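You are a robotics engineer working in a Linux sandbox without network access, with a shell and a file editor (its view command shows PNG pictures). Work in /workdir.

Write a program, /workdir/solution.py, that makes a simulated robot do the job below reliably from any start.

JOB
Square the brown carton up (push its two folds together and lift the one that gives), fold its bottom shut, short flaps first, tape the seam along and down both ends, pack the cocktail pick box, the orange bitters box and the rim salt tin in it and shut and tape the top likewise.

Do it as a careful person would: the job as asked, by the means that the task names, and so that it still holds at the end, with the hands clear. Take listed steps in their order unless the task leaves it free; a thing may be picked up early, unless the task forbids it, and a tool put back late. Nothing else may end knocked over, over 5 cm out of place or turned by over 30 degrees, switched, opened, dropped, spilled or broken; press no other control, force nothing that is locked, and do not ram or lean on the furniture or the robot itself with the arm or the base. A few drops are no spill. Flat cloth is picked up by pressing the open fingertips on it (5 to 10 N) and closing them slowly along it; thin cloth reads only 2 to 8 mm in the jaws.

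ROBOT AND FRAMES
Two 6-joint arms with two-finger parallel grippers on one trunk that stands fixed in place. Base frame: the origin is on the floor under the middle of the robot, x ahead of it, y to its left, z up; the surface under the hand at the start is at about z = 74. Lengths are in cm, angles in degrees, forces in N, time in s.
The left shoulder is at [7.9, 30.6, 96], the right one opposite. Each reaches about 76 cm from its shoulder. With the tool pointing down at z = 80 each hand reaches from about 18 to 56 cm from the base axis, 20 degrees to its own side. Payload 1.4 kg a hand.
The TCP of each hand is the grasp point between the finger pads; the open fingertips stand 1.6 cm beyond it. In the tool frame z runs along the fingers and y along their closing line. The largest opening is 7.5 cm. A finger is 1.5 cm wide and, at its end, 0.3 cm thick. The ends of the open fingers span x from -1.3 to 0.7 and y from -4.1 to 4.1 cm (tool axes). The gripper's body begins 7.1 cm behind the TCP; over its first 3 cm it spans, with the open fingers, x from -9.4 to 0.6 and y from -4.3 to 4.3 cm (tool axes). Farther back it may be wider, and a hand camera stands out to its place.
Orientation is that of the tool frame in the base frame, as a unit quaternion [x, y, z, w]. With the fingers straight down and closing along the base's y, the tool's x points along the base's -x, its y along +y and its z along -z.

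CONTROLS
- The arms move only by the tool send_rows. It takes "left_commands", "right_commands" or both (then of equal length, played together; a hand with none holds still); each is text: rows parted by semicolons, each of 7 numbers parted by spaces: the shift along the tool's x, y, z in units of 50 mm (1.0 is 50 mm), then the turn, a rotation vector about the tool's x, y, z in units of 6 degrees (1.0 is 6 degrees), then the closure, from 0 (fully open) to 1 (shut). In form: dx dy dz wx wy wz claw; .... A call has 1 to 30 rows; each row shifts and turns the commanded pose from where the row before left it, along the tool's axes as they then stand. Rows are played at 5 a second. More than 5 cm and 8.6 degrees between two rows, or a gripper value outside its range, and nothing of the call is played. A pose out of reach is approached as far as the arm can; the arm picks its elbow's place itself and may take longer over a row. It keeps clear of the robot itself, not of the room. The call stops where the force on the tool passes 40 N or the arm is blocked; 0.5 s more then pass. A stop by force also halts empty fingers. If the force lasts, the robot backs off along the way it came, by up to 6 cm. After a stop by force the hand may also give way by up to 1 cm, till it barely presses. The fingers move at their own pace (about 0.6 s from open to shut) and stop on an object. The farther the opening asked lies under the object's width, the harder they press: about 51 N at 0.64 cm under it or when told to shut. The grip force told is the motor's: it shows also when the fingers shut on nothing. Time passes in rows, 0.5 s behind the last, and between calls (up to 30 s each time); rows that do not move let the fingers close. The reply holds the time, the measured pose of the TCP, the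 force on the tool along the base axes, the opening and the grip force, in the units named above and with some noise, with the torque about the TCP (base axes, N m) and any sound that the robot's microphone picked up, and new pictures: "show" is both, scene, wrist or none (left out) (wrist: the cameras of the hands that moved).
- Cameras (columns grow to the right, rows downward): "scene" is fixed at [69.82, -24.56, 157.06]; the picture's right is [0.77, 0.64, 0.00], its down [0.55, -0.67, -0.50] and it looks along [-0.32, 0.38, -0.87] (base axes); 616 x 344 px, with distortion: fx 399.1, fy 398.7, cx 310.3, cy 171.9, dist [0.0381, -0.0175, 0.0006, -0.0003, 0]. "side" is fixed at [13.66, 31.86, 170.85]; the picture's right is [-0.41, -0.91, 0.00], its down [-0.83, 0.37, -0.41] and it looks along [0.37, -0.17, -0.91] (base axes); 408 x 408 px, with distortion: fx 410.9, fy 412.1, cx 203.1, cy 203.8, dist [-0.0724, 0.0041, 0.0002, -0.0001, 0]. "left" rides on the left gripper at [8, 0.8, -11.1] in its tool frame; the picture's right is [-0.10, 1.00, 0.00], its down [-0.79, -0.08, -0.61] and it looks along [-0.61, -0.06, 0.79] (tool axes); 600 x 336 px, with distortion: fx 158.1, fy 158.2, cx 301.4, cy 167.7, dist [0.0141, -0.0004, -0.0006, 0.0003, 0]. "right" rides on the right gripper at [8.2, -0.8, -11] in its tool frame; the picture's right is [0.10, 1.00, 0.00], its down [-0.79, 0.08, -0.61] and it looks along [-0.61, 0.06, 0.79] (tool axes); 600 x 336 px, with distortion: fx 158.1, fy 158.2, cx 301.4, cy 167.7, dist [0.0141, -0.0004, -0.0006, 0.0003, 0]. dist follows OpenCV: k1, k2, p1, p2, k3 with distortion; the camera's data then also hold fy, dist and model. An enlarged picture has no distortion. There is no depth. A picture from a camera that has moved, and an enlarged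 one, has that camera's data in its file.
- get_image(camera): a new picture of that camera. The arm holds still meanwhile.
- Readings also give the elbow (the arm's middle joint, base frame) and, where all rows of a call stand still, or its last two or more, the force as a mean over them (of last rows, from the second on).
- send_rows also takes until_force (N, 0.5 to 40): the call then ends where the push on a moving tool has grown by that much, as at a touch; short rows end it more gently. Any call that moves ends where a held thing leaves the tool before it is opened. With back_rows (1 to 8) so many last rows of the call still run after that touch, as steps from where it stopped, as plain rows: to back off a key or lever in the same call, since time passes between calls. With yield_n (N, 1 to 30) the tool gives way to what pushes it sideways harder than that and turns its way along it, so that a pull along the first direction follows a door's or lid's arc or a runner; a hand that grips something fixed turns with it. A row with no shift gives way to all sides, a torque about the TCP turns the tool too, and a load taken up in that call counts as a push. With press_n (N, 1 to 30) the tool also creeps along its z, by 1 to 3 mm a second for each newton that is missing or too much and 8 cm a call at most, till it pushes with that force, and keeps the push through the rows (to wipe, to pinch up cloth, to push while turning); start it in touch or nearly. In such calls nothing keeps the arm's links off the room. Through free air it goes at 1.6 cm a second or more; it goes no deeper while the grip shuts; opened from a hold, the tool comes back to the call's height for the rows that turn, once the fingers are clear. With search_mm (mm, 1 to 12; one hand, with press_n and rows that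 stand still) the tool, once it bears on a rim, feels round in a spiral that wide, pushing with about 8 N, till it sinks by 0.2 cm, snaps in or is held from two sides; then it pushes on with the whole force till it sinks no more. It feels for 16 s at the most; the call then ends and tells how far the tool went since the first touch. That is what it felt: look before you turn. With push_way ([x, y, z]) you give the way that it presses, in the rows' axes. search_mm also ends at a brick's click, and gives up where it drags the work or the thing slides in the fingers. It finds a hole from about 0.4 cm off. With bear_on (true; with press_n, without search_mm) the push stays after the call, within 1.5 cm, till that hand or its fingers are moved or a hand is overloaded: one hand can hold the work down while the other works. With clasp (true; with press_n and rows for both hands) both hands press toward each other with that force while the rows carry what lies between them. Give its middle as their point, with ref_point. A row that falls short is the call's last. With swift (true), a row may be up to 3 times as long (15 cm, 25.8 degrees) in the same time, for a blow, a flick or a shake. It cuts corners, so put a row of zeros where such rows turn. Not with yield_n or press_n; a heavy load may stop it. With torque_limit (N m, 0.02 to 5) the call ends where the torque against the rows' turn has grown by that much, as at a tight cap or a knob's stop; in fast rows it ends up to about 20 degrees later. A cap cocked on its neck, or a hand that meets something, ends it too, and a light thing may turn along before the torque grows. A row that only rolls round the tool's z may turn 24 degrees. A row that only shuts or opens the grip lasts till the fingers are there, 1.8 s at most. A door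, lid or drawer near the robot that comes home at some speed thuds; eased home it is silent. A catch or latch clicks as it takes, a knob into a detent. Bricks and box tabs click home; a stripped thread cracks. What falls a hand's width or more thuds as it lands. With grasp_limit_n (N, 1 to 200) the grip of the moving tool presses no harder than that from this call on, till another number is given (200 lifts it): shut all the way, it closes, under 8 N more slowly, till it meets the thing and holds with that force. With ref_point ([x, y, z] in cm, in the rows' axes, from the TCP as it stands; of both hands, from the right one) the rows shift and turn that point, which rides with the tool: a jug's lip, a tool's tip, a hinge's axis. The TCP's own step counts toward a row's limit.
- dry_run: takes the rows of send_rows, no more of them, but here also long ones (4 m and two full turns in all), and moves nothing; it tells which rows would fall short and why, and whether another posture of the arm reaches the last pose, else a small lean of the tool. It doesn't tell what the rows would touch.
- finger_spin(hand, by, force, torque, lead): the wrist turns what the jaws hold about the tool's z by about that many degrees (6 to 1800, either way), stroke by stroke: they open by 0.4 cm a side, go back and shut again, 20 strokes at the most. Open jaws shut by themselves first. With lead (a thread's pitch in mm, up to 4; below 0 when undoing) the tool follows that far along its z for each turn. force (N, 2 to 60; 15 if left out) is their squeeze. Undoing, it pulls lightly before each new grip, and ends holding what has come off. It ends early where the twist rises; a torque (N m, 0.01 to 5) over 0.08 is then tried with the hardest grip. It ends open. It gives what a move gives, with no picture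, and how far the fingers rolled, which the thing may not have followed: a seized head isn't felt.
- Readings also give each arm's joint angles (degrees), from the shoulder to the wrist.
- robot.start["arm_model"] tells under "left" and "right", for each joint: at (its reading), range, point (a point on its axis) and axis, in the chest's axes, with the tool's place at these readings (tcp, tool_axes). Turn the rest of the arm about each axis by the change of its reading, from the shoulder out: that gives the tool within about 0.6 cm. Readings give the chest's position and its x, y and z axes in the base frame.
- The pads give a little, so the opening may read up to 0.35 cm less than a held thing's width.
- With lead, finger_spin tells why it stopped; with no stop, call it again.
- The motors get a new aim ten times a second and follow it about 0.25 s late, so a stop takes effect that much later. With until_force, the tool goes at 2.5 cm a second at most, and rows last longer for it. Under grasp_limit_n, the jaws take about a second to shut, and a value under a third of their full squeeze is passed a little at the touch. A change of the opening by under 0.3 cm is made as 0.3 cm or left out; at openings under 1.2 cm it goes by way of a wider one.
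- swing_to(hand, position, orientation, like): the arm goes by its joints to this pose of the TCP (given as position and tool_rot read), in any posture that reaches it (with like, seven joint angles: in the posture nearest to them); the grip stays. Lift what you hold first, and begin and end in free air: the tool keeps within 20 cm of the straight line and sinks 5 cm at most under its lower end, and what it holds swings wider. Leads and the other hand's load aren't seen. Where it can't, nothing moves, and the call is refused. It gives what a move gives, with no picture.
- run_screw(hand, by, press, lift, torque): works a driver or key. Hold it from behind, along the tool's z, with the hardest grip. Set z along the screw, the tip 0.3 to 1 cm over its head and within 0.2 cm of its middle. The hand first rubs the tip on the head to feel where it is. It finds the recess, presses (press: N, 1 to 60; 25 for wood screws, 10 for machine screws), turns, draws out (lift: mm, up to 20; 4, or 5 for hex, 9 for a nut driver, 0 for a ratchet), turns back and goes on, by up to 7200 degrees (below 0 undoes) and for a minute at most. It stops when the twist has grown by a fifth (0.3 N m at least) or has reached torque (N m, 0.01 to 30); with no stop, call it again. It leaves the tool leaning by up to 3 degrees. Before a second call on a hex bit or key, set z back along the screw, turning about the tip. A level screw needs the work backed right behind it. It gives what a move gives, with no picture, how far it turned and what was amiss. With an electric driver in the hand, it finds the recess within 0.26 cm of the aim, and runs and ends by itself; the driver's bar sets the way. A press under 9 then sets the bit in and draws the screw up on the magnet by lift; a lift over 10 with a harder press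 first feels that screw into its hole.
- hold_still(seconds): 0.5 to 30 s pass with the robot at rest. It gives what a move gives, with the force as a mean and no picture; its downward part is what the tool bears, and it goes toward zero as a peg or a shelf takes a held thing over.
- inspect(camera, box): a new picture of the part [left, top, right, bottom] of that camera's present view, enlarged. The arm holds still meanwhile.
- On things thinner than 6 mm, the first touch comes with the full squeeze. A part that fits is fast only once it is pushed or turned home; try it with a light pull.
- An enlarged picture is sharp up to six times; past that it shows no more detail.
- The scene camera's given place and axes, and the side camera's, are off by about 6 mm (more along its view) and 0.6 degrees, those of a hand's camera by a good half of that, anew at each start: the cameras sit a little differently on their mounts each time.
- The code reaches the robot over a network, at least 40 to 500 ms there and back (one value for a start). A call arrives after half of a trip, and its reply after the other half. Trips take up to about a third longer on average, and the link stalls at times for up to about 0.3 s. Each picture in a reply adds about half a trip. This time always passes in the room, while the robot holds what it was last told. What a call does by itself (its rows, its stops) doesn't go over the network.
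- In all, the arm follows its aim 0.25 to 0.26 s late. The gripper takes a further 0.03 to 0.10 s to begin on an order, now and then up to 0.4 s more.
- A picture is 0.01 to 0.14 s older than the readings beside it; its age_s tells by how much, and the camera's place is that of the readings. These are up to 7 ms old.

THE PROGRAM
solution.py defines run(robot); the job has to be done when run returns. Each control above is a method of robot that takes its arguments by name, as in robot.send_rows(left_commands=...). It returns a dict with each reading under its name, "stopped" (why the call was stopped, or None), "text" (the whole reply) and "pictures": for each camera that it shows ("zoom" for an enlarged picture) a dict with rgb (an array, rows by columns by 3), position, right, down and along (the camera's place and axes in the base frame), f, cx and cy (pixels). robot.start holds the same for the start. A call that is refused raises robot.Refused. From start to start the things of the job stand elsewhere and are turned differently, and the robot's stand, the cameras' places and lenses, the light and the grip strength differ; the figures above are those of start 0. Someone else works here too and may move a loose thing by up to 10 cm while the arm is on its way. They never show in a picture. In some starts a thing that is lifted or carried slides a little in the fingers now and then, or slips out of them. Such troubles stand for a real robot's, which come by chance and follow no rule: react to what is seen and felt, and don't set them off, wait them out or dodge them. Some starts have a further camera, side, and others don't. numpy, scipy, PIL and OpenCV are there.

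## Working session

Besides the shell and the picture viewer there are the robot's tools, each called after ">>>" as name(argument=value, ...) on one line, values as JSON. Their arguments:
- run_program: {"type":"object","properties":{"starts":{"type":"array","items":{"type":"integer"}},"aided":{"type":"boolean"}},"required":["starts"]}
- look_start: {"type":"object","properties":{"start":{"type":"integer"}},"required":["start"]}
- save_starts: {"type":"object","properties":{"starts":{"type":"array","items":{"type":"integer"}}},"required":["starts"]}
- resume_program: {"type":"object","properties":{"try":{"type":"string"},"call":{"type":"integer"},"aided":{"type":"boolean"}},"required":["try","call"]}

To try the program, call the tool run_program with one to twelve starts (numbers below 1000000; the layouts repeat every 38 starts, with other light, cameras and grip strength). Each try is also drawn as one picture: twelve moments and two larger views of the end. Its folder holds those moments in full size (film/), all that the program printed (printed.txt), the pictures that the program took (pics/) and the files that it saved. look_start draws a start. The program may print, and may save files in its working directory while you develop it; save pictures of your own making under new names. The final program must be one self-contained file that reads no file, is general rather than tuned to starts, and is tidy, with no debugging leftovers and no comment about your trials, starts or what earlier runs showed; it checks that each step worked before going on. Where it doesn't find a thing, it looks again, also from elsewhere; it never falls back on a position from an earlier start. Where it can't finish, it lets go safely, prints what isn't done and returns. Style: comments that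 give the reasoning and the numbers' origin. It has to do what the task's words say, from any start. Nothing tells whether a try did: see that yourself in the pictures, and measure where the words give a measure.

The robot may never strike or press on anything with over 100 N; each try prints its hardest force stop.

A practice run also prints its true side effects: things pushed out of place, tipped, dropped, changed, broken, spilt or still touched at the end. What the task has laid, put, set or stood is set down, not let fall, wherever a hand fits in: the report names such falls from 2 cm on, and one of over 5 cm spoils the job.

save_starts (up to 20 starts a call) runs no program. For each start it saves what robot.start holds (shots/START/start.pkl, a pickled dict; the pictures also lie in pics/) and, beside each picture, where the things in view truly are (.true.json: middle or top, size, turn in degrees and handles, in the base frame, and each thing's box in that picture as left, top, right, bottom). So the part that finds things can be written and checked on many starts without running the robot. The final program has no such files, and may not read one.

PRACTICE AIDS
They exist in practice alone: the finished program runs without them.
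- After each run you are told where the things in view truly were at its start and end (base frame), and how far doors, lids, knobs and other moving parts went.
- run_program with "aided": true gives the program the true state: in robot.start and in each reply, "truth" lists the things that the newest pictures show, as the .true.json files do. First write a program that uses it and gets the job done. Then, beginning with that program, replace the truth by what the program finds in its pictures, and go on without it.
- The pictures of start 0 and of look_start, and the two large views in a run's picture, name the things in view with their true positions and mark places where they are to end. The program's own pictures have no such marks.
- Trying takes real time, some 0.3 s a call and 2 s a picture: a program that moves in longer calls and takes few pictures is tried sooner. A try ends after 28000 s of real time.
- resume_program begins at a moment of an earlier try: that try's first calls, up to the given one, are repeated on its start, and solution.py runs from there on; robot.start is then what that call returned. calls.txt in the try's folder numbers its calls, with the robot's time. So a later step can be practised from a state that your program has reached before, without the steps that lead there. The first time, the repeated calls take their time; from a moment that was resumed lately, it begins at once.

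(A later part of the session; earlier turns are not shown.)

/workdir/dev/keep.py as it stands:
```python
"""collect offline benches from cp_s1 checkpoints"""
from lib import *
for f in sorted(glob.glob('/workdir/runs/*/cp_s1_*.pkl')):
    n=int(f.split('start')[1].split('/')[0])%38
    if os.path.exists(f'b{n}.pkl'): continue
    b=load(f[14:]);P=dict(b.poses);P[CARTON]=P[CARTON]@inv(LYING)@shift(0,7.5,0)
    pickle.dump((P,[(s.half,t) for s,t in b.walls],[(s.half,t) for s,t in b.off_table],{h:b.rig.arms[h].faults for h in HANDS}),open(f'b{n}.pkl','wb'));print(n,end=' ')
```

>>> run_program(starts=[21,26,27,29,30,31], aided=true)

```text
start 21: the program ran to its end; ended at 2014 s after 934 calls; force stops 0; side effects: none; picture: runs/075_start21/film.png
truly, at the start (base frame, cm): brown carton middle [34.8, 12.3, 74.2], turned -90.0 degrees; cocktail pick box middle [43.9, 40.0, 76.0], turned -80.0 degrees; brown carton inside top [30.3, 12.3, 81.8], turned -90.0 degrees; orange bitters box middle [52.8, 41.5, 76.9], turned -80.0 degrees; rim salt tin middle [34.7, 38.4, 76.8], turned -80.0 degrees; brown carton back bottom flap middle [25.9, -2.7, 75.1], turned to 0.0 degrees (shut 90.0, open 0.0); brown carton back wall middle [34.8, -2.7, 75.1], turned to 178.0 degrees (shut 90.0, open 0.0); brown carton front bottom flap middle [25.9, 12.3, 74.2], turned to 0.0 degrees (shut 90.0, open 0.0); brown carton left bottom flap middle [26.3, 15.3, 74.8], turned to 0.0 degrees (shut 90.0, open 0.0); brown carton left wall middle [34.8, 15.3, 74.8], turned to 2.0 degrees (shut 90.0, open 0.0); brown carton back top flap middle [43.7, -2.7, 75.1], turned to 0.0 degrees (shut 90.0, open 0.0); brown carton front top flap middle [43.7, 12.3, 74.2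], turned to 0.0 degrees (shut 90.0, open 0.0); brown carton left top flap middle [43.3, 15.3, 74.8], turned to 0.0 degrees (shut 90.0, open 0.0); red tape gun middle [37.3, -28.9, 77.8], turned 0.0 degrees; tape gun board middle [37.8, -29.2, 74.4], turned -90.0 degrees; gift board middle [43.4, 39.9, 74.4], turned -80.0 degrees
truly, at the end (base frame, cm): brown carton middle [44.9, 16.0, 79.2], turned -12.0 degrees; brown carton left top flap middle [36.9, 10.1, 83.9], turned to 90.0 degrees (shut 90.0, open 0.0); brown carton left wall middle [33.1, 10.7, 79.2], turned to 87.5 degrees (shut 90.0, open 0.0); brown carton front top flap middle [44.1, 12.3, 84.3], turned to 90.4 degrees (shut 90.0, open 0.0); brown carton back top flap middle [43.1, 4.6, 84.3], turned to 90.3 degrees (shut 90.0, open 0.0); red tape gun middle [33.4, -27.4, 77.8], turned 71.0 degrees; brown carton right top flap middle [50.3, 6.9, 83.9], turned to 90.4 degrees (shut 90.0, open 0.0); brown carton back wall middle [42.3, 0.9, 79.2], turned to 92.5 degrees (shut 90.0, open 0.0); tape gun board middle [37.7, -29.2, 74.4], turned -90.0 degrees; brown carton right wall middle [54.0, 6.2, 79.2], turned to 87.5 degrees (shut 90.0, open 0.0); gift board middle [43.4, 39.9, 74.4], turned -80.0 degrees
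truly, parts that move: brown carton back bottom flap turns from 90 (shut) to 0 (open) degrees: 0 at the start, 0 to 90.4 on the way, 90 at the end; brown carton back wall turns from 90 (shut) to 0 (open) degrees: 178 at the start, 45 to 178 on the way, 92.5 at the end; brown carton front bottom flap turns from 90 (shut) to 0 (open) degrees: 0 at the start, 0 to 90.4 on the way, 90 at the end; brown carton left bottom flap turns from 90 (shut) to 0 (open) degrees: 0 at the start, 0 to 154.4 on the way, 89.7 at the end; brown carton left wall turns from 90 (shut) to 0 (open) degrees: 2 at the start, 2 to 135 on the way, 87.5 at the end; brown carton back top flap turns from 90 (shut) to 0 (open) degrees: 0 at the start, -5.3 to 90.3 on the way, 90.3 at the end; brown carton front top flap turns from 90 (shut) to 0 (open) degrees: 0 at the start, 0 to 90.8 on the way, 90.4 at the end; brown carton left top flap turns from 90 (shut) to 0 (open) degrees: 0 at the start, 0 to 120.7 on the way, 90 at the end

start 26: the program ran to its end; ended at 1233 s after 660 calls; force stops 0; side effects: none; picture: runs/075_start26/film.png
truly, at the start (base frame, cm): brown carton middle [29.8, 12.3, 74.2], turned -90.0 degrees; cocktail pick box middle [27.4, 47.6, 76.0], turned 37.0 degrees; brown carton inside top [25.3, 12.3, 81.8], turned -90.0 degrees; orange bitters box middle [22.0, 54.8, 76.9], turned 37.0 degrees; rim salt tin middle [33.0, 40.2, 76.8], turned 37.0 degrees; brown carton back wall middle [29.8, -2.7, 75.1], turned to 178.0 degrees (shut 90.0, open 0.0); brown carton back bottom flap middle [20.9, -2.7, 75.1], turned to 0.0 degrees (shut 90.0, open 0.0); gift board middle [27.7, 47.2, 74.4], turned 37.0 degrees; brown carton front bottom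 flap middle [20.9, 12.3, 74.2], turned to 0.0 degrees (shut 90.0, open 0.0); brown carton back top flap middle [38.7, -2.7, 75.1], turned to 0.0 degrees (shut 90.0, open 0.0); brown carton left wall middle [29.8, 15.3, 74.8], turned to 2.0 degrees (shut 90.0, open 0.0); brown carton left bottom flap middle [21.3, 15.3, 74.8], turned to 0.0 degrees (shut 90.0, open 0.0); brown carton front top flap middle [38.7, 12.3, 74.2], turned to 0.0 degrees (shut 90.0, open 0.0); brown carton left top flap middle [38.3, 15.3, 74.8], turned to 0.0 degrees (shut 90.0, open 0.0); red tape gun middle [32.3, -28.9, 77.8], turned 0.0 degrees; tape gun board middle [32.8, -29.2, 74.4], turned -90.0 degrees
truly, at the end (base frame, cm): brown carton middle [47.9, 5.0, 79.2], turned -94.0 degrees; cocktail pick box middle [43.6, 1.7, 75.8], turned 83.0 degrees; orange bitters box middle [38.3, 7.9, 76.7], turned 88.0 degrees; brown carton back top flap middle [32.6, 6.4, 88.1], turned to 0.1 degrees (shut 90.0, open 0.0); brown carton left top flap middle [40.6, 12.6, 84.4], turned to 82.3 degrees (shut 90.0, open 0.0); brown carton back wall middle [32.6, 6.4, 79.2], turned to 88.6 degrees (shut 90.0, open 0.0); brown carton front top flap middle [45.9, 5.1, 87.6], turned to 31.2 degrees (shut 90.0, open 0.0); brown carton left wall middle [40.9, 16.4, 79.2], turned to 91.4 degrees (shut 90.0, open 0.0); brown carton right top flap middle [39.9, -1.2, 84.0], turned to 88.1 degrees (shut 90.0, open 0.0); brown carton right wall middle [39.6, -5.0, 79.2], turned to 91.4 degrees (shut 90.0, open 0.0); red tape gun middle [32.4, -28.2, 77.8], turned 61.0 degrees; brown carton back bottom flap middle [36.4, 6.1, 74.2], turned to 90.0 degrees (shut 90.0, open 0.0); brown carton left bottom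 flap middle [40.6, 12.5, 74.5], turned to 89.7 degrees (shut 90.0, open 0.0); tape gun board middle [32.8, -29.2, 74.4], turned -90.0 degrees; brown carton right bottom flap middle [39.9, -1.2, 74.5], turned to 89.7 degrees (shut 90.0, open 0.0); brown carton front bottom flap middle [44.1, 5.2, 74.2], turned to 90.0 degrees (shut 90.0, open 0.0)
truly, parts that move: brown carton back wall turns from 90 (shut) to 0 (open) degrees: 178 at the start, 45 to 178 on the way, 88.6 at the end; brown carton back bottom flap turns from 90 (shut) to 0 (open) degrees: 0 at the start, -6.2 to 90.4 on the way, 90 at the end; brown carton front bottom flap turns from 90 (shut) to 0 (open) degrees: 0 at the start, -1.3 to 90.4 on the way, 90 at the end; brown carton back top flap turns from 90 (shut) to 0 (open) degrees: 0 at the start, -3.9 to 3 on the way, 0.1 at the end; brown carton left wall turns from 90 (shut) to 0 (open) degrees: 2 at the start, 2 to 135 on the way, 91.4 at the end; brown carton left bottom flap turns from 90 (shut) to 0 (open) degrees: 0 at the start, 0 to 154 on the way, 89.7 at the end; brown carton front top flap turns from 90 (shut) to 0 (open) degrees: 0 at the start, -0.5 to 64.3 on the way, 31.2 at the end; brown carton left top flap turns from 90 (shut) to 0 (open) degrees: 0 at the start, 0 to 120.9 on the way, 82.3 at the end

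start 27: the program ran to its end; ended at 2608 s after 1179 calls; force stops 1, the hardest at 40 N; side effects: none; picture: runs/075_start27/film.png
truly, at the start (base frame, cm): cocktail pick box middle [48.3, 40.5, 76.0], turned -20.0 degrees; brown carton inside top [46.3, 10.6, 81.8], turned -122.0 degrees; orange bitters box middle [51.3, 49.0, 76.9], turned -20.0 degrees; rim salt tin middle [45.1, 31.8, 76.8], turned -20.0 degrees; brown carton back bottom flap middle [34.5, 0.3, 75.1], turned to 0.0 degrees (shut 90.0, open 0.0); brown carton right bottom flap middle [33.2, -2.5, 74.4], turned to -0.0 degrees (shut 90.0, open 0.0); brown carton back wall middle [42.0, -4.5, 75.1], turned to 178.0 degrees (shut 90.0, open 0.0); brown carton right wall middle [40.4, -7.0, 74.4], turned to 2.0 degrees (shut 90.0, open 0.0); brown carton front bottom flap middle [42.6, 12.9, 74.2], turned to 0.0 degrees (shut 90.0, open 0.0); brown carton left bottom flap middle [44.5, 15.3, 74.8], turned to 0.0 degrees (shut 90.0, open 0.0); brown carton back top flap middle [49.5, -9.2, 75.1], turned to 0.0 degrees (shut 90.0, open 0.0); brown carton right top flap middle [47.6, -11.6, 74.4], turned to -0.0 degrees (shut 90.0, open 0.0); brown carton left wall middle [51.7, 10.7, 74.8], turned to 2.0 degrees (shut 90.0, open 0.0); brown carton front top flap middle [57.5, 3.4, 74.2], turned to 0.0 degrees (shut 90.0, open 0.0); brown carton left top flap middle [58.8, 6.1, 74.8], turned to 0.0 degrees (shut 90.0, open 0.0); red tape gun middle [46.3, -27.9, 77.8], turned 2.0 degrees
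truly, at the end (base frame, cm): brown carton middle [49.8, 16.9, 79.2], turned -18.0 degrees; brown carton left top flap middle [41.3, 11.7, 83.9], turned to 90.1 degrees (shut 90.0, open 0.0); brown carton left wall middle [37.6, 12.7, 79.2], turned to 87.5 degrees (shut 90.0, open 0.0); brown carton front top flap middle [48.7, 13.2, 84.3], turned to 90.4 degrees (shut 90.0, open 0.0); brown carton back top flap middle [47.0, 5.7, 84.3], turned to 90.2 degrees (shut 90.0, open 0.0); red tape gun middle [42.1, -24.6, 77.8], turned 67.0 degrees; brown carton left bottom flap middle [41.3, 11.7, 74.5], turned to 89.7 degrees (shut 90.0, open 0.0); brown carton back wall middle [45.8, 2.0, 79.2], turned to 92.5 degrees (shut 90.0, open 0.0); brown carton right top flap middle [54.3, 7.2, 83.9], turned to 90.5 degrees (shut 90.0, open 0.0); tape gun board middle [46.7, -28.2, 74.4], turned -88.0 degrees; gift board middle [48.1, 40.1, 74.4], turned -20.0 degrees; brown carton right wall middle [58.0, 6.2, 79.2], turned to 87.5 degrees (shut 90.0, open 0.0)
truly, parts that move: brown carton back bottom flap turns from 90 (shut) to 0 (open) degrees: 0 at the start, 0 to 90.4 on the way, 90 at the end; brown carton right bottom flap turns from 90 (shut) to 0 (open) degrees: -0 at the start, -0 to 151.8 on the way, 89.7 at the end; brown carton back wall turns from 90 (shut) to 0 (open) degrees: 178 at the start, 45 to 178 on the way, 92.5 at the end; brown carton right wall turns from 90 (shut) to 0 (open) degrees: 2 at the start, 2 to 135 on the way, 87.5 at the end; brown carton front bottom flap turns from 90 (shut) to 0 (open) degrees: 0 at the start, 0 to 90.4 on the way, 90 at the end; brown carton left bottom flap turns from 90 (shut) to 0 (open) degrees: 0 at the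 start, 0 to 154.1 on the way, 89.7 at the end; brown carton back top flap turns from 90 (shut) to 0 (open) degrees: 0 at the start, -4.1 to 90.3 on the way, 90.2 at the end; brown carton right top flap turns from 90 (shut) to 0 (open) degrees: -0 at the start, -0 to 147.5 on the way, 90.5 at the end

start 29: the program ran to its end; ended at 2713 s after 1405 calls; force stops 2, the hardest at 43 N; side effects: none; picture: runs/075_start29/film.png
truly, at the start (base frame, cm): brown carton middle [31.3, 6.4, 74.2], turned -94.0 degrees; cocktail pick box middle [49.5, 35.2, 76.0], turned -144.0 degrees; brown carton inside top [26.9, 6.7, 81.8], turned -94.0 degrees; orange bitters box middle [54.8, 27.9, 76.9], turned -144.0 degrees; rim salt tin middle [44.1, 42.7, 76.8], turned -144.0 degrees; brown carton back wall middle [30.2, -8.5, 75.1], turned to 178.0 degrees (shut 90.0, open 0.0); brown carton left wall middle [31.5, 9.4, 74.8], turned to 2.0 degrees (shut 90.0, open 0.0); brown carton front bottom flap middle [22.5, 7.1, 74.2], turned to 0.0 degrees (shut 90.0, open 0.0); brown carton back bottom flap middle [21.3, -7.9, 75.1], turned to 0.0 degrees (shut 90.0, open 0.0); brown carton left bottom flap middle [23.1, 10.0, 74.8], turned to 0.0 degrees (shut 90.0, open 0.0); brown carton front top flap middle [40.2, 5.7, 74.2], turned to 0.0 degrees (shut 90.0, open 0.0); brown carton back top flap middle [39.1, -9.2, 75.1], turned to 0.0 degrees (shut 90.0, open 0.0); brown carton left top flap middle [40.0, 8.8, 74.8], turned to 0.0 degrees (shut 90.0, open 0.0); gift board middle [49.2, 35.6, 74.4], turned -144.0 degrees; red tape gun middle [39.1, -35.5, 77.8], turned 16.0 degrees; tape gun board middle [39.6, -35.7, 74.4], turned -74.0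 degrees
truly, at the end (base frame, cm): brown carton middle [48.3, 6.3, 79.2], turned -34.0 degrees; brown carton left top flap middle [38.3, 3.8, 83.9], turned to 90.0 degrees (shut 90.0, open 0.0); brown carton back top flap middle [41.8, -3.3, 84.3], turned to 90.1 degrees (shut 90.0, open 0.0); brown carton left wall middle [35.2, 6.0, 79.2], turned to 89.8 degrees (shut 90.0, open 0.0); brown carton back wall middle [39.6, -6.4, 79.2], turned to 90.2 degrees (shut 90.0, open 0.0); brown carton front top flap middle [46.1, 3.1, 84.3], turned to 90.3 degrees (shut 90.0, open 0.0); brown carton right top flap middle [49.6, -4.0, 83.9], turned to 90.0 degrees (shut 90.0, open 0.0); red tape gun middle [39.3, -35.5, 77.8], turned 17.0 degrees; brown carton right wall middle [52.8, -6.1, 79.2], turned to 89.8 degrees (shut 90.0, open 0.0); tape gun board middle [39.6, -35.7, 74.4], turned -74.0 degrees; gift board middle [49.2, 35.6, 74.4], turned -144.0 degrees
truly, parts that move: brown carton back wall turns from 90 (shut) to 0 (open) degrees: 178 at the start, 45 to 178 on the way, 90.2 at the end; brown carton left wall turns from 90 (shut) to 0 (open) degrees: 2 at the start, 2 to 135 on the way, 89.8 at the end; brown carton front bottom flap turns from 90 (shut) to 0 (open) degrees: 0 at the start, 0 to 90.4 on the way, 89.9 at the end; brown carton back bottom flap turns from 90 (shut) to 0 (open) degrees: 0 at the start, 0 to 90.4 on the way, 90 at the end; brown carton left bottom flap turns from 90 (shut) to 0 (open) degrees: 0 at the start, 0 to 154.4 on the way, 89.7 at the end; brown carton front top flap turns from 90 (shut) to 0 (open) degrees: 0 at the start, 0 to 90.3 on the way, 90.3 at the end; brown carton back top flap turns from 90 (shut) to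 0 (open) degrees: 0 at the start, -4.4 to 90.3 on the way, 90.1 at the end; brown carton left top flap turns from 90 (shut) to 0 (open) degrees: 0 at the start, 0 to 122.3 on the way, 90 at the end

start 30: the program ran to its end; ended at 1543 s after 735 calls; force stops 0; side effects: gift board was pushed out of place; picture: runs/075_start30/film.png
truly, at the start (base frame, cm): cocktail pick box middle [51.8, 38.7, 76.0], turned -137.0 degrees; brown carton inside top [40.4, 9.8, 81.8], turned -93.0 degrees; orange bitters box middle [57.9, 32.2, 76.9], turned -137.0 degrees; rim salt tin middle [45.4, 45.5, 76.8], turned -137.0 degrees; brown carton back bottom flap middle [35.2, -5.0, 75.1], turned to 0.0 degrees (shut 90.0, open 0.0); brown carton right bottom flap middle [35.4, -8.0, 74.4], turned to -0.0 degrees (shut 90.0, open 0.0); brown carton front bottom flap middle [35.9, 10.0, 74.2], turned to 0.0 degrees (shut 90.0, open 0.0); brown carton left bottom flap middle [36.5, 13.0, 74.8], turned to 0.0 degrees (shut 90.0, open 0.0); brown carton back wall middle [44.1, -5.4, 75.1], turned to 178.0 degrees (shut 90.0, open 0.0); brown carton right wall middle [43.9, -8.4, 74.4], turned to 2.0 degrees (shut 90.0, open 0.0); brown carton left wall middle [45.0, 12.6, 74.8], turned to 2.0 degrees (shut 90.0, open 0.0); brown carton back top flap middle [52.9, -5.8, 75.1], turned to 0.0 degrees (shut 90.0, open 0.0); brown carton right top flap middle [52.4, -8.8, 74.4], turned to -0.0 degrees (shut 90.0, open 0.0); brown carton front top flap middle [53.7, 9.1, 74.2], turned to 0.0 degrees (shut 90.0, open 0.0); brown carton left top flap middle [53.4, 12.2, 74.8], turned to 0.0 degrees (shut 90.0, open 0.0); gift board middle [51.4, 39.1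, 74.4], turned -137.0 degrees
truly, at the end (base frame, cm): brown carton middle [62.8, 31.9, 79.2], turned -26.0 degrees; cocktail pick box middle [64.2, 26.8, 75.8], turned -29.0 degrees; brown carton inside top [59.4, 25.0, 74.8], turned -26.0 degrees; orange bitters box middle [56.1, 23.8, 76.7], turned 157.0 degrees; rim salt tin middle [55.4, 30.0, 76.6], turned -123.0 degrees; brown carton left top flap middle [52.8, 28.0, 84.9], turned to 76.0 degrees (shut 90.0, open 0.0); brown carton left wall middle [49.5, 29.8, 79.3], turned to 92.1 degrees (shut 90.0, open 0.0); brown carton back top flap middle [55.6, 18.5, 88.1], turned to 1.9 degrees (shut 90.0, open 0.0); brown carton front top flap middle [62.6, 31.5, 88.1], turned to 6.8 degrees (shut 90.0, open 0.0); brown carton back wall middle [55.6, 18.3, 79.3], turned to 87.9 degrees (shut 90.0, open 0.0); brown carton left bottom flap middle [52.9, 28.0, 74.6], turned to 89.7 degrees (shut 90.0, open 0.0); brown carton back bottom flap middle [57.2, 21.8, 74.2], turned to 89.9 degrees (shut 90.0, open 0.0); brown carton right top flap middle [65.4, 22.3, 84.0], turned to 88.7 degrees (shut 90.0, open 0.0); gift board middle [54.5, 45.0, 74.4], turned -116.0 degrees; red tape gun middle [48.6, -28.8, 77.8], turned -54.0 degrees; tape gun board middle [48.7, -28.8, 74.4], turned -100.0 degrees
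truly, parts that move: brown carton back bottom flap turns from 90 (shut) to 0 (open) degrees: 0 at the start, 0 to 90.4 on the way, 89.9 at the end; brown carton right bottom flap turns from 90 (shut) to 0 (open) degrees: -0 at the start, -0 to 151.5 on the way, 89.7 at the end; brown carton front bottom flap turns from 90 (shut) to 0 (open) degrees: 0 at the start, -4.6 to 90.4 on the way, 89.9 at the end; brown carton left bottom flap turns from 90 (shut) to 0 (open) degrees: 0 at the start, 0 to 151.3 on the way, 89.7 at the end; brown carton back wall turns from 90 (shut) to 0 (open) degrees: 178 at the start, 45 to 178 on the way, 87.9 at the end; brown carton right wall turns from 90 (shut) to 0 (open) degrees: 2 at the start, 2 to 135 on the way, 92.1 at the end; brown carton left wall turns from 90 (shut) to 0 (open) degrees: 2 at the start, 2 to 135 on the way, 92.1 at the end; brown carton back top flap turns from 90 (shut) to 0 (open) degrees: 0 at the start, -0.9 to 28.7 on the way, 1.9 at the end

start 31: the program ran to its end; ended at 1511 s after 803 calls; force stops 0; side effects: none; picture: runs/075_start31/film.png
truly, at the start (base frame, cm): brown carton middle [34.4, 3.1, 74.2], turned -83.0 degrees; cocktail pick box middle [32.9, 32.6, 76.0], turned 20.0 degrees; brown carton inside top [29.9, 2.6, 81.8], turned -83.0 degrees; orange bitters box middle [29.8, 41.1, 76.9], turned 20.0 degrees; rim salt tin middle [36.1, 23.9, 76.8], turned 20.0 degrees; brown carton left bottom flap middle [25.6, 5.1, 74.8], turned to 0.0 degrees (shut 90.0, open 0.0); brown carton front bottom flap middle [25.6, 2.0, 74.2], turned to 0.0 degrees (shut 90.0, open 0.0); brown carton left wall middle [34.0, 6.1, 74.8], turned to 2.0 degrees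 (shut 90.0, open 0.0); brown carton back bottom flap middle [27.4, -12.8, 75.1], turned to 0.0 degrees (shut 90.0, open 0.0); brown carton back wall middle [36.3, -11.7, 75.1], turned to 178.0 degrees (shut 90.0, open 0.0); gift board middle [33.1, 32.2, 74.4], turned 20.0 degrees; brown carton left top flap middle [42.4, 7.2, 74.8], turned to 0.0 degrees (shut 90.0, open 0.0); brown carton front top flap middle [43.2, 4.3, 74.2], turned to 0.0 degrees (shut 90.0, open 0.0); brown carton back top flap middle [45.1, -10.6, 75.1], turned to 0.0 degrees (shut 90.0, open 0.0)
truly, at the end (base frame, cm): brown carton middle [52.3, -5.5, 79.2], turned -62.0 degrees; orange bitters box middle [46.5, -6.4, 76.7], turned -62.0 degrees; brown carton back top flap middle [42.4, -11.4, 84.3], turned to 90.3 degrees (shut 90.0, open 0.0); brown carton back wall middle [39.0, -13.2, 79.2], turned to 92.6 degrees (shut 90.0, open 0.0); brown carton right top flap middle [48.7, -15.5, 83.8], turned to 91.0 degrees (shut 90.0, open 0.0); brown carton left top flap middle [42.6, -3.2, 83.9], turned to 90.0 degrees (shut 90.0, open 0.0); brown carton front top flap middle [48.9, -7.3, 84.3], turned to 90.3 degrees (shut 90.0, open 0.0); brown carton left wall middle [40.7, 0.1, 79.2], turned to 87.4 degrees (shut 90.0, open 0.0); brown carton right wall middle [50.6, -18.8, 79.2], turned to 87.4 degrees (shut 90.0, open 0.0); gift board middle [33.1, 32.2, 74.4], turned 20.0 degrees; red tape gun middle [39.2, -42.3, 77.8], turned 35.0 degrees; tape gun board middle [38.7, -42.3, 74.4], turned -73.0 degrees
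truly, parts that move: brown carton left bottom flap turns from 90 (shut) to 0 (open) degrees: 0 at the start, 0 to 152.1 on the way, 89.7 at the end; brown carton front bottom flap turns from 90 (shut) to 0 (open) degrees: 0 at the start, -0.5 to 90.4 on the way, 90 at the end; brown carton left wall turns from 90 (shut) to 0 (open) degrees: 2 at the start, 2 to 135 on the way, 87.4 at the end; brown carton back bottom flap turns from 90 (shut) to 0 (open) degrees: 0 at the start, 0 to 90.4 on the way, 90 at the end; brown carton back wall turns from 90 (shut) to 0 (open) degrees: 178 at the start, 45 to 178 on the way, 92.6 at the end; brown carton left top flap turns from 90 (shut) to 0 (open) degrees: 0 at the start, 0 to 120.2 on the way, 90 at the end; brown carton front top flap turns from 90 (shut) to 0 (open) degrees: 0 at the start, 0 to 90.8 on the way, 90.3 at the end; brown carton back top flap turns from 90 (shut) to 0 (open) degrees: 0 at the start, 0 to 90.3 on the way, 90.3 at the end
```

```bash
cd /workdir/dev; python3 keep.py; cat S; cat W; ./S 075
```

```text
26 27 29 30 31 #!/bin/bash
# S run: one short summary per start
for d in /workdir/runs/$1*; do echo "$(basename $d): $(grep '== s' $d/log.txt | awk '{printf "%s@%s ", $3, $1}') $(grep '== s' $d/log.txt | tail -1 | grep -o '[0-9]*s cpu.*')"; grep "MISHAP\|BLOCKED\|GAVE\|DONE\|FAIL\|False" $d/log.txt | cut -c1-${2:-150} | head -${3:-4}; done
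#!/bin/bash
# W run from to: log without flap truth
/workdir/dev/G $1 400 | awk -v a=$2 -v b=$3 '$1+0>=a && $1+0<=b' | sed -E 's/ b [-0-9 ]+ t [-0-9 ]+$//; s/\[\] //; s/y None t None //' | grep -v "look \[[0-9. ]\{2,4\}\] \[[-0. 1]*\]" | cut -c1-120
075_start21: s0@0 s1@63 s2@87 s3@206 s4@306 s5@354 s6@398 s7@422 s8@447 s9@546  1315s cpu 63
594 MISHAP Trouble('the carton does not look as it should') look:1367 < begin:1446 < lay_strip:2158 < tape_seam:2206
645 [False, False] [-0.9  0.3  0.3]
677 [False, True] [-1.   0.1  0. ]
709 [False, True] [-1.   0.3 -0.1]
075_start26: s0@0 s1@64 s2@88 s3@206 s4@319 s5@363 s6@403 s7@446 s8@471  1108s cpu 77
535 BLOCKED the left hand is held back |C 47.1 4.2 79.2 y -94.0 t 90 W 91 b 90 90 90 90 t 90 88 59 0
567 position -1 0.20 False
567 MISHAP Trouble('the hands cannot get at the carton to fold it') begin:1443 < fold_down:1866 < <genexpr>:1884 < fold_pair:1884 < fold_shut:1892
596 position -1 0.20 False
075_start27: s0@0 s1@63 s2@88 s3@222 s4@337 s5@383 s6@424 s7@447 s8@473 s9@573  1398s cpu 63
708 BLOCKED stopped in row 4 (right hand): the force on the tool passed its limit at 40 N (the readings are from after the stop); the commanded pose i
772 [False, True] [-0.1  0.3  0.6]
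804 [False, True] [-0.3  0.1  0.4]
817 MISHAP Trouble('the tape does not stick') tape_seam:2211
075_start29: s0@0 s1@66 s2@89 s3@210 s4@311 s5@356 s6@416 s7@462 s8@487 s9@1196 s10@1380  3123s cpu 174
427 MISHAP Blocked('stopped in row 17 (left hand): the held thing left the tool; the commanded pose is now the measured one') drive:806 < move:787 < g
551 BLOCKED stopped in row 4 (left hand): the force on the tool passed its limit at 43 N (the readings are from after the stop); the commanded pose is
626 BLOCKED the left hand is held back |C 49.9 7.2 79.2 y -90.0 t 90 W 89 b 90 90 90 90 t 83 88 16 0
699 BLOCKED stopped in row 4 (left hand): the arm was blocked (hand on something outside); the commanded pose is now the measured one |C 49.4 6.4 79.2
075_start30: s0@0 s1@66 s2@90 s3@209 s4@292 s5@321 s6@380 s7@423 s8@449  1151s cpu 59
513 BLOCKED the left hand is held back |C 51.9 11.7 79.2 y -86.0 t 90 W 88 b 90 90 90 90 t 90 88 1 27
586 BLOCKED the left hand is held back |C 52.8 11.2 79.2 y -81.0 t 90 W 88 b 90 90 90 90 t 90 89 1 28
620 MISHAP Trouble('the carton does not stay put') begin:1452 < fold_down:1866 < <genexpr>:1884 < fold_pair:1884 < fold_shut:1893
652 MISHAP Trouble('the carton does not stay put') begin:1452 < fold_down:1866 < <genexpr>:1884 < fold_pair:1884 < fold_shut:1893
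075_start31: s0@0 s1@64 s2@107 s3@224 s4@307 s5@351 s6@396 s7@442 s8@467 s9@567  1300s cpu 75
407 MISHAP Blocked('stopped in row 8 (left hand): the held thing left the tool; the commanded pose is now the measured one') drive:806 < move:787 < ta
607 MISHAP Trouble('the carton does not stay put') begin:1452 < carry:1513 < position:1550 < position:2424 < tape_seam:2203
651 MISHAP Trouble('the carton does not stay put') begin:1452 < carry:1513 < position:1550 < position:2424 < tape_seam:2203
689 MISHAP Trouble('the hands cannot get at the carton to tape it') begin:1443 < lay_strip:2158 < tape_seam:2206
```

View /workdir/runs/075_start21/film.png

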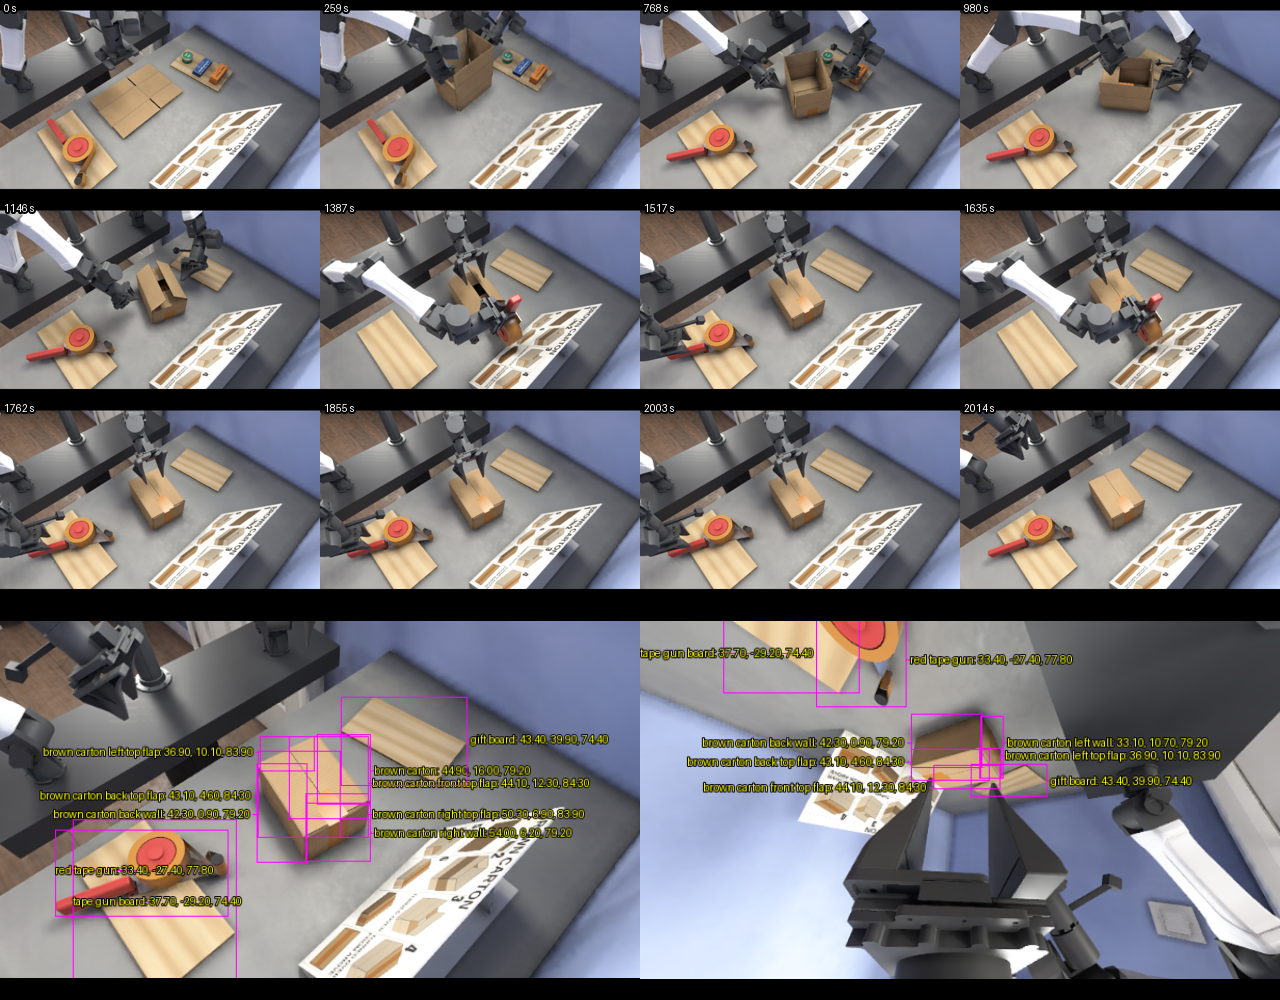

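```bash
cd /workdir/dev; cat G; ./G 075_start21 400 | grep -v follow | awk '$1+0>=206 && $1+0<=306 || $1+0>=546 && $1+0<=760' | cut -c1-170
```

```text
#!/bin/bash
# short log
/workdir/dev/L "$1" 400 | sed -E 's/err \[[^]]*\]//; s/\[.(left|right)., .(left|right).\]//; s/ +/ /g' | cut -c1-${2:-150}
206 look [5.9 8.3 7.5 5.8 8.2 7.8] [ 0. -0.] 87.46 [53.3] 0.5 |C 25.9 10.5 86.6 y -89.0 t 90 W 88 b 93 91 53 53 t - 0 2 0
206 == s3 tape the bottom 421s cpu 26
206 fetch tape gun -1 1 (([0., 0., 0.]), (60.00))
206 take tape gun 1.00 right
212 locate tape gun 0.78 1 0.4
225 locate tape gun 0.74 1 0.5
225 position -1 0.99 (([41., 9.]), 81, 1)
225 carry it 1.00 
232 look [7.8] [0. 0.1] 87.96 [] 0.5 |C 25.9 10.5 86.6 y -89.0 t 90 W 88 b 93 91 53 53 t 0 0 2 0
233 |C 26.0 10.4 86.7 y -89.0 t 90 W 87 b 93 91 53 53 t 0 0 1 0
235 |C 31.6 3.7 88.8 y -48.0 t 95 W 87 b 93 91 53 53 t 0 0 1 0
241 look [8.3 0.9] [ 0.2 -0.1] 86.73 [] 0.6 |C 31.7 3.8 86.6 y -48.0 t 90 W 87 b 93 91 53 53 t 0 0 1 1
241 position -1 0.99 (([41., 9.]), 82, 42)
241 carry it 1.00 
248 look [8.4] [-0. -0.] 87.57 [] 0.6 |C 31.7 3.8 86.6 y -48.0 t 90 W 87 b 93 91 53 53 t 0 0 1 1
249 |C 31.5 3.8 86.8 y -48.0 t 90 W 87 b 93 91 53 53 t 0 0 1 1
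251 |C 39.0 0.9 88.3 y -7.0 t 91 W 87 b 93 91 53 53 t 0 0 1 1
257 look [7.7 0.3] [ 0.1 -0.2] 87.05 [] 0.7 |C 39.1 1.0 86.6 y -8.0 t 90 W 87 b 93 91 53 53 t 0 0 1 1
257 take tape gun 1.00 right
264 locate tape gun 0.82 1 0.5
268 tape it 0.99 
276 look [6.2] [-0.1 -0.1] 87.34 [] 0.6 |C 39.1 1.0 86.6 y -8.0 t 90 W 87 b 93 91 53 53 t 0 - 1 1
279 heard rip, rip
280 heard rip, rip
284 heard rip, rip, rip
285 heard rip, rip, rip
286 heard rip, rip, rip
292 heard rip, rip
293 heard rip
293 [True, True, True, True, True] |C 39.0 0.2 86.6 y -8.0 t 90 W 87 b 93 91 90 90 t 0 - 7 -5
294 heard snap
306 look [7.1 5.8] [0. 0.] 86.71 [] 0.7 |C 39.1 0.8 86.6 y -8.0 t 90 W 87 b 93 91 90 90 t 0 - - 0
306 tape ratio [np.float32(1.97), np.float32(2.16)]
306 == s4 turn it over 751s cpu 38
306 position -1 1 (([41., 9.]), 62, 82)
306 carry it 1.00 
546 look [7.5 9.7 9.1 6.9 9.6 7.4] [ 0.9 -0.7] 92.22 [52.2] 0.7 |C 40.3 20.1 79.2 y 35.0 t 90 W 87 b - 90 - 90 t 89 89 53 53
546 == s9 tape the top 1315s cpu 63
546 position -1 0.87 (([44., 12.]), 75, -235)
546 carry it 1.00 
552 look [9.3] [-0.1 0. ] 92.91 [] 0.6 |C 40.3 20.1 79.2 y 35.0 t 90 W 87 b - 90 90 90 t 89 89 53 53
553 |C 40.6 20.1 79.3 y 33.0 t 90 W 87 b - 90 90 90 t 89 89 53 53
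555 |C 45.8 18.9 80.8 y -24.0 t 92 W 87 b - 90 90 90 t 89 89 53 53
561 look [9.4 0.5] [-0.3 -0.1] 92.23 [] 0.7 |C 45.6 19.0 79.2 y -22.0 t 90 W 87 b 90 90 - 90 t 89 89 53 53
561 position -1 0.73 (([44., 9.]), 68, 68)
561 carry it 1.00 
567 look [8.5] [-0. -0.] 92.00 [] 0.6 |C 45.6 19.0 79.2 y -22.0 t 90 W 87 b 90 90 90 90 t 89 89 53 53
568 |C 45.4 18.8 79.2 y -20.0 t 90 W 87 b 90 90 90 90 t 89 89 53 53
569 |C 45.0 16.1 80.4 y -11.0 t 91 W 87 b 90 90 90 90 t 89 89 53 53
575 look [9.3 8.8] [0.9 1.2] 92.27 [] 0.7 |C 46.3 17.3 79.2 y -18.0 t 90 W 87 b 90 90 90 90 t 89 89 53 52
575 take tape gun 1.00 right
582 locate tape gun 0.83 1 0.5
586 tape it 0.83 
594 look [ 1.6 2.2 0. 0. 0. 2.7 1.4 -0.5 1.8 2.5 1.3 1.1 -0.5 2.5 -0.5 2. 1.4 -0.5 2. 1.2 1.5] [-1.7 -4.9] 92.11 [] 7.9 |C 46.9 8.2 88.1 y -42.0 t 132 W 88 b - - - - t 89
594 MISHAP Trouble('the carton does not look as it should') look:1367 < begin:1446 < lay_strip:2158 < tape_seam:2206
601 heard thud
606 look [7.3] [ 2.7 -1.8] 93.30 [] 0.6 |C 51.9 14.0 79.2 y -41.0 t 90 W 88 b - 90 - - t 89 89 52 52
606 position -1 0.87 (([44., 9.]), 69, 49)
606 carry it 1.00 
613 look [9.1] [ 0. -0.] 92.04 [] 0.7 |C 51.9 14.0 79.2 y -41.0 t 90 W 88 b - 90 90 90 t 89 89 52 52
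614 |C 51.7 13.9 79.3 y -39.0 t 90 W 88 b - 90 90 90 t 89 89 52 52
616 |C 43.9 15.4 80.6 y -2.0 t 90 W 88 b - 90 90 90 t 89 89 52 52
622 look [9.1 2. ] [ 0.2 -0.3] 92.32 [] 0.7 |C 45.0 16.0 79.2 y -12.0 t 90 W 88 b 90 90 90 90 t 89 89 52 52
622 take tape gun 1.00 right
629 locate tape gun 0.81 1 1.1
633 tape it 0.65 
641 look [7.8] [-0. 0.] 92.35 [] 0.7 |C 45.0 16.0 79.2 y -12.0 t 90 W 88 b 90 - 90 - t 89 89 52 52
645 [False, False] [-0.9 0.3 0.3]
658 look [8.4 7.1] [-0. 0.1] 92.14 [] 0.7 |C 44.9 16.0 79.2 y -12.0 t 90 W 88 b 90 - 90 - t 89 89 53 53
658 tape ratio [np.float32(0.99), np.float32(1.04)]
658 take tape gun 1.00 right
662 locate tape gun 0.84 1 0.5
666 tape it 0.63 
673 look [8.2] [-0.1 0. ] 92.42 [] 0.6 |C 44.9 16.0 79.2 y -12.0 t 90 W 88 b 90 - 90 - t 89 89 53 53
675 heard rip
676 heard snap, rip
677 heard rip, rip
677 [False, True] [-1. 0.1 0. ]
678 heard rip, rip
679 heard rip, rip
681 heard rip, snap
690 look [6.5 6.3] [0. 0.] 92.34 [] 0.7 |C 44.9 16.0 79.2 y -12.0 t 90 W 88 b - - - 90 t 90 90 90 90
690 tape ratio [np.float32(1.16), np.float32(1.01)]
690 take tape gun 1.00 right
694 locate tape gun 0.84 1 0.6
698 tape it 0.65 
705 look [6.6] [-0.1 0. ] 92.70 [] 0.6 |C 44.9 16.0 79.2 y -12.0 t 90 W 88 b - - - - t 90 - 90 90
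707 heard rip
708 heard snap, rip
709 heard rip, rip
709 [False, True] [-1. 0.3 -0.1]
710 heard rip
711 heard rip
713 heard rip, snap
722 look [6.3 6.2] [ 0. -0.] 91.99 [] 0.7 |C 44.9 16.0 79.2 y -12.0 t 90 W 88 b - - - - t 90 90 90 90
722 tape ratio [np.float32(1.12), np.float32(1.01)]
722 MISHAP Trouble('the tape does not stick') tape_seam:2211
728 look [7.4] [ 0.1 -0. ] 92.21 [] 0.7 |C 44.9 16.0 79.2 y -12.0 t 90 W 88 b - - - - t 90 90 90 90
728 take tape gun 1.00 right
733 locate tape gun 0.84 1 0.8
737 tape it 0.64 
744 look [6.7] [-0.2 0. ] 92.17 [] 0.6 |C 44.9 16.0 79.2 y -12.0 t 90 W 88 b - - - - t 90 90 90 90
746 heard rip
747 heard snap, rip
748 heard rip, rip
748 [False, True] [-1.3 0.3 -0.2]
749 heard rip, rip
750 heard rip, rip
752 heard rip, snap
```

```bash
cd /workdir/dev; for s in 21 26 27 29 30 31; do echo "== $s"; grep "heard\|True\|False\|ratio\|== s[39]\|tape it" ../runs/075_start$s/log.txt | sed -E 's/ +heard//; s/\|C.*//' | tr '\n' ';' | cut -c1-1300; echo; done; cat R
```

```text
== 21
206 == s3 tape the bottom 421s cpu 26;268 tape it 0.99 ['left', 'right'];279 rip, rip;280 rip, rip;284 rip, rip, rip;285 rip, rip, rip;286 rip, rip, rip;292 rip, rip;293 rip;293 [True, True, True, True, True] ;294 snap;306 tape ratio [np.float32(1.9784639), np.float32(2.1631212)];546 == s9 tape the top 1315s cpu 63;586 tape it 0.83 ['left', 'right'];601 thud;633 tape it 0.65 ['left', 'right'];645 [False, False] [-0.9  0.3  0.3];658 tape ratio [np.float32(0.9939247), np.float32(1.04586)];666 tape it 0.63 ['left', 'right'];675 rip;676 snap, rip;677 rip, rip;677 [False, True] [-1.   0.1  0. ];678 rip, rip;679 rip, rip;681 rip, snap;690 tape ratio [np.float32(1.165232), np.float32(1.0191145)];698 tape it 0.65 ['left', 'right'];707 rip;708 snap, rip;709 rip, rip;709 [False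, True] [-1.   0.3 -0.1];710 rip;711 rip;713 rip, snap;722 tape ratio [np.float32(1.1207409), np.float32(1.0157807)];737 tape it 0.64 ['left', 'right'];746 rip;747 snap, rip;748 rip, rip;748 [False, True] [-1.3  0.3 -0.2];749 rip, rip;750 rip, rip;752 rip, snap;761 tape ratio [np.float32(1.153044), np.float32(1.0121896)];769 tape it 0.63 ['left', 'right'];778 rip;779 snap, rip;780 rip, rip;780 [False, True] [-1.2  0.2 -0.1];781 rip;782 rip;784 rip, snap;793 tape ratio [np.float32(1.1626971), np.float32(1.0251706)];80

== 26
206 == s3 tape the bottom 403s cpu 26;282 tape it 1 ['left', 'right'];293 rip;294 rip, rip;297 rip, rip, rip;298 rip, rip;299 rip, rip, rip;304 rip, rip;305 rip;305 [True, True, True, True, True] ;306 snap;319 tape ratio [np.float32(1.9046047), np.float32(2.1491432)];567 position -1 0.20 False;596 position -1 0.20 False;625 position -1 0.20 False;654 position -1 0.20 False;

== 27
222 == s3 tape the bottom 483s cpu 28;299 tape it 0.92 ['left', 'right'];310 rip, rip;311 rip;315 rip, rip, rip;316 rip, rip, rip;317 rip, rip, rip;322 rip, rip;323 rip;323 [True, True, True, True, True] ;324 snap;337 tape ratio [np.float32(1.9264402), np.float32(1.8993796)];573 == s9 tape the top 1398s cpu 63;675 tape it 0.24 ['left', 'right'];685 rip;686 rip;687 rip, rip;689 snap;698 tape ratio [np.float32(1.3014742), np.float32(1.0252993)];760 tape it 0.64 ['left', 'right'];770 rip;771 snap, rip;772 rip, rip;772 [False, True] [-0.1  0.3  0.6];773 rip, rip;774 rip, rip;776 snap;785 tape ratio [np.float32(1.2985171), np.float32(1.0199175)];793 tape it 0.67 ['left', 'right'];802 rip;803 snap, rip;804 rip, rip, rip;804 [False, True] [-0.3  0.1  0.4];805 rip, rip;806 rip;808 snap;817 tape ratio [np.float32(1.2793934), np.float32(1.0173061)];832 tape it 0.67 ['left', 'right'];841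 rip;842 snap, rip;843 rip, rip, rip;843 [False, True] [-0.1  0.1  0.5];844 rip, rip;845 rip, rip;847 snap;856 tape ratio [np.float32(1.2576871), np.float32(1.014535)];864 tape it 0.66 ['left', 'right'];873 rip, snap, rip, snap, rip;874 snap, rip;875 rip, rip, rip;875 [False, True] [-0.2  0.2  0.5];876 rip, rip;877 rip, rip;879 snap;888 tape ratio [np.float32(1.3036292), np.float32(1.0199541)];896 tape it 0.

== 29
210 == s3 tape the bottom 440s cpu 26;273 tape it 0.91 ['left', 'right'];284 rip, rip;285 rip;289 rip, rip, rip;290 rip, rip, rip;291 rip, rip;292 rip;297 rip, rip;298 rip;298 [True, True, True, True, True] ;299 snap;311 tape ratio [np.float32(1.9095674), np.float32(2.064344)];1196 == s9 tape the top 2494s cpu 158;1223 tape it 0.63 ['left', 'right'];1232 tape it 0.36 ['left', 'right'];1240 rip;1241 rip;1242 rip, rip;1245 rip, rip, rip;1246 rip, rip, rip;1247 rip, rip;1252 rip, rip;1253 [True, True, True, True, False] ;1254 rip, snap;1266 tape ratio [np.float32(1.9454485), np.float32(1.9611547)];1313 tape it 0.94 ['left', 'right'];1323 rip;1324 snap, rip, rip;1325 rip, rip;1325 [False, True] [-0.7  0.3  0.5];1326 rip, rip, rip;1327 rip;1329 snap;1338 tape ratio [np.float32(1.4589815), np.float32(2.0020287)];1346 tape it 0.94 ['left', 'right'];1354 rip;1355 rip;1356 rip, rip;1359 rip, rip, rip;1360 rip, rip, rip;1361 rip, rip;1366 rip, rip;1367 rip;1367 [True, True, True, True, True] ;1368 snap;1380 tape ratio [np.float32(1.9717572), np.float32(1.9813933)];

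== 30
209 == s3 tape the bottom 473s cpu 27;256 tape it 1 ['left', 'right'];267 rip, rip;268 rip, rip;271 rip, rip, rip;272 rip, rip, rip;273 rip, rip, rip;278 rip, rip;279 rip;279 [True, True, True, True, True] ;280 snap;292 tape ratio [np.float32(1.7587602), np.float32(1.9232082)];

== 31
224 == s3 tape the bottom 440s cpu 29;271 tape it 0.62 ['left', 'right'];282 rip;283 rip, rip;286 rip, rip, rip;287 rip, rip;288 rip, rip, rip;293 rip, rip;294 rip;294 [True, True, True, True, True] ;295 snap;307 tape ratio [np.float32(1.4521805), np.float32(1.6626693)];567 == s9 tape the top 1300s cpu 75;681 tape it 0.70 ['left', 'right'];689 MISHAP Trouble('the hands cannot get at the carton to tape it') begin:1443 < lay_strip:2158 < tape_seam:2206;710 tape it 0.48 ['left', 'right'];719 rip;720 snap, rip, rip;721 rip, rip;721 [False, True] [-0.4  0.5  0.5];722 rip, rip, rip, rip;725 snap;734 tape ratio [np.float32(0.9922434), np.float32(0.96072835)];742 tape it 0.48 ['left', 'right'];750 rip;751 snap, rip, rip;752 rip, rip;752 [False, True] [-0.5  0.5  0.4];753 rip;754 snap;765 tape ratio [np.float32(0.9921435), np.float32(0.9800961)];773 tape it 0.48 ['left', 'right'];782 rip;783 snap, rip, rip;784 rip, rip;784 [False, True] [-0.6  0.6  0.5];785 rip, rip, rip;786 rip;788 snap;797 tape ratio [np.float32(0.994154), np.float32(0.95592993)];

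#!/usr/bin/env python3
"""R run checkpoint from to: roller (seam frame of the true carton), nose lean, left tip"""
import sys;sys.path.insert(0,'/workdir/dev')
from lib import *
calls,_=pickle.load(open(sorted(glob.glob('/workdir/runs/'+sys.argv[1]+'*/calls.pkl'))[-1],'rb'));b=load(sys.argv[1]+'*/end.pkl')
np.set_printoptions(precision=1);K=load(sys.argv[1]+'*/cp_'+sys.argv[2]+'_*').poses[CARTON];S=None
for n,k,r in calls:
    if k!='send_rows' or not int(sys.argv[3])<=n<=int(sys.argv[4]): continue
    b.rig.reply=r;G=b.rig.tool(RIGHT)@inv(GUN_GRASP)
    if S is None: S=K@SEAM if at(inv(K@SEAM)@G,ROLLER)[0]<0 else K@rz(180)@SEAM
    T={t['name']:t for t in r.get('truth',[])};g=T.get('red tape gun',{});c=T.get('brown carton',{});L=inv(S)@G
    print(n,at(L,ROLLER),'lean %.0f'%angle(L[0,0],-L[2,0]),np.int32(r['right_ft_force']@S[:3,:3]),'L',at(inv(S)@b.rig.tool(LEFT),TIP),np.int32(r['left_ft_force']@S[:3,:3]),'gun',(g['centre']-place(G))@S[:3,:3] if g else '',g.get('tilt'),'C',*c.get('centre',[]),r.get('heard',''))
```

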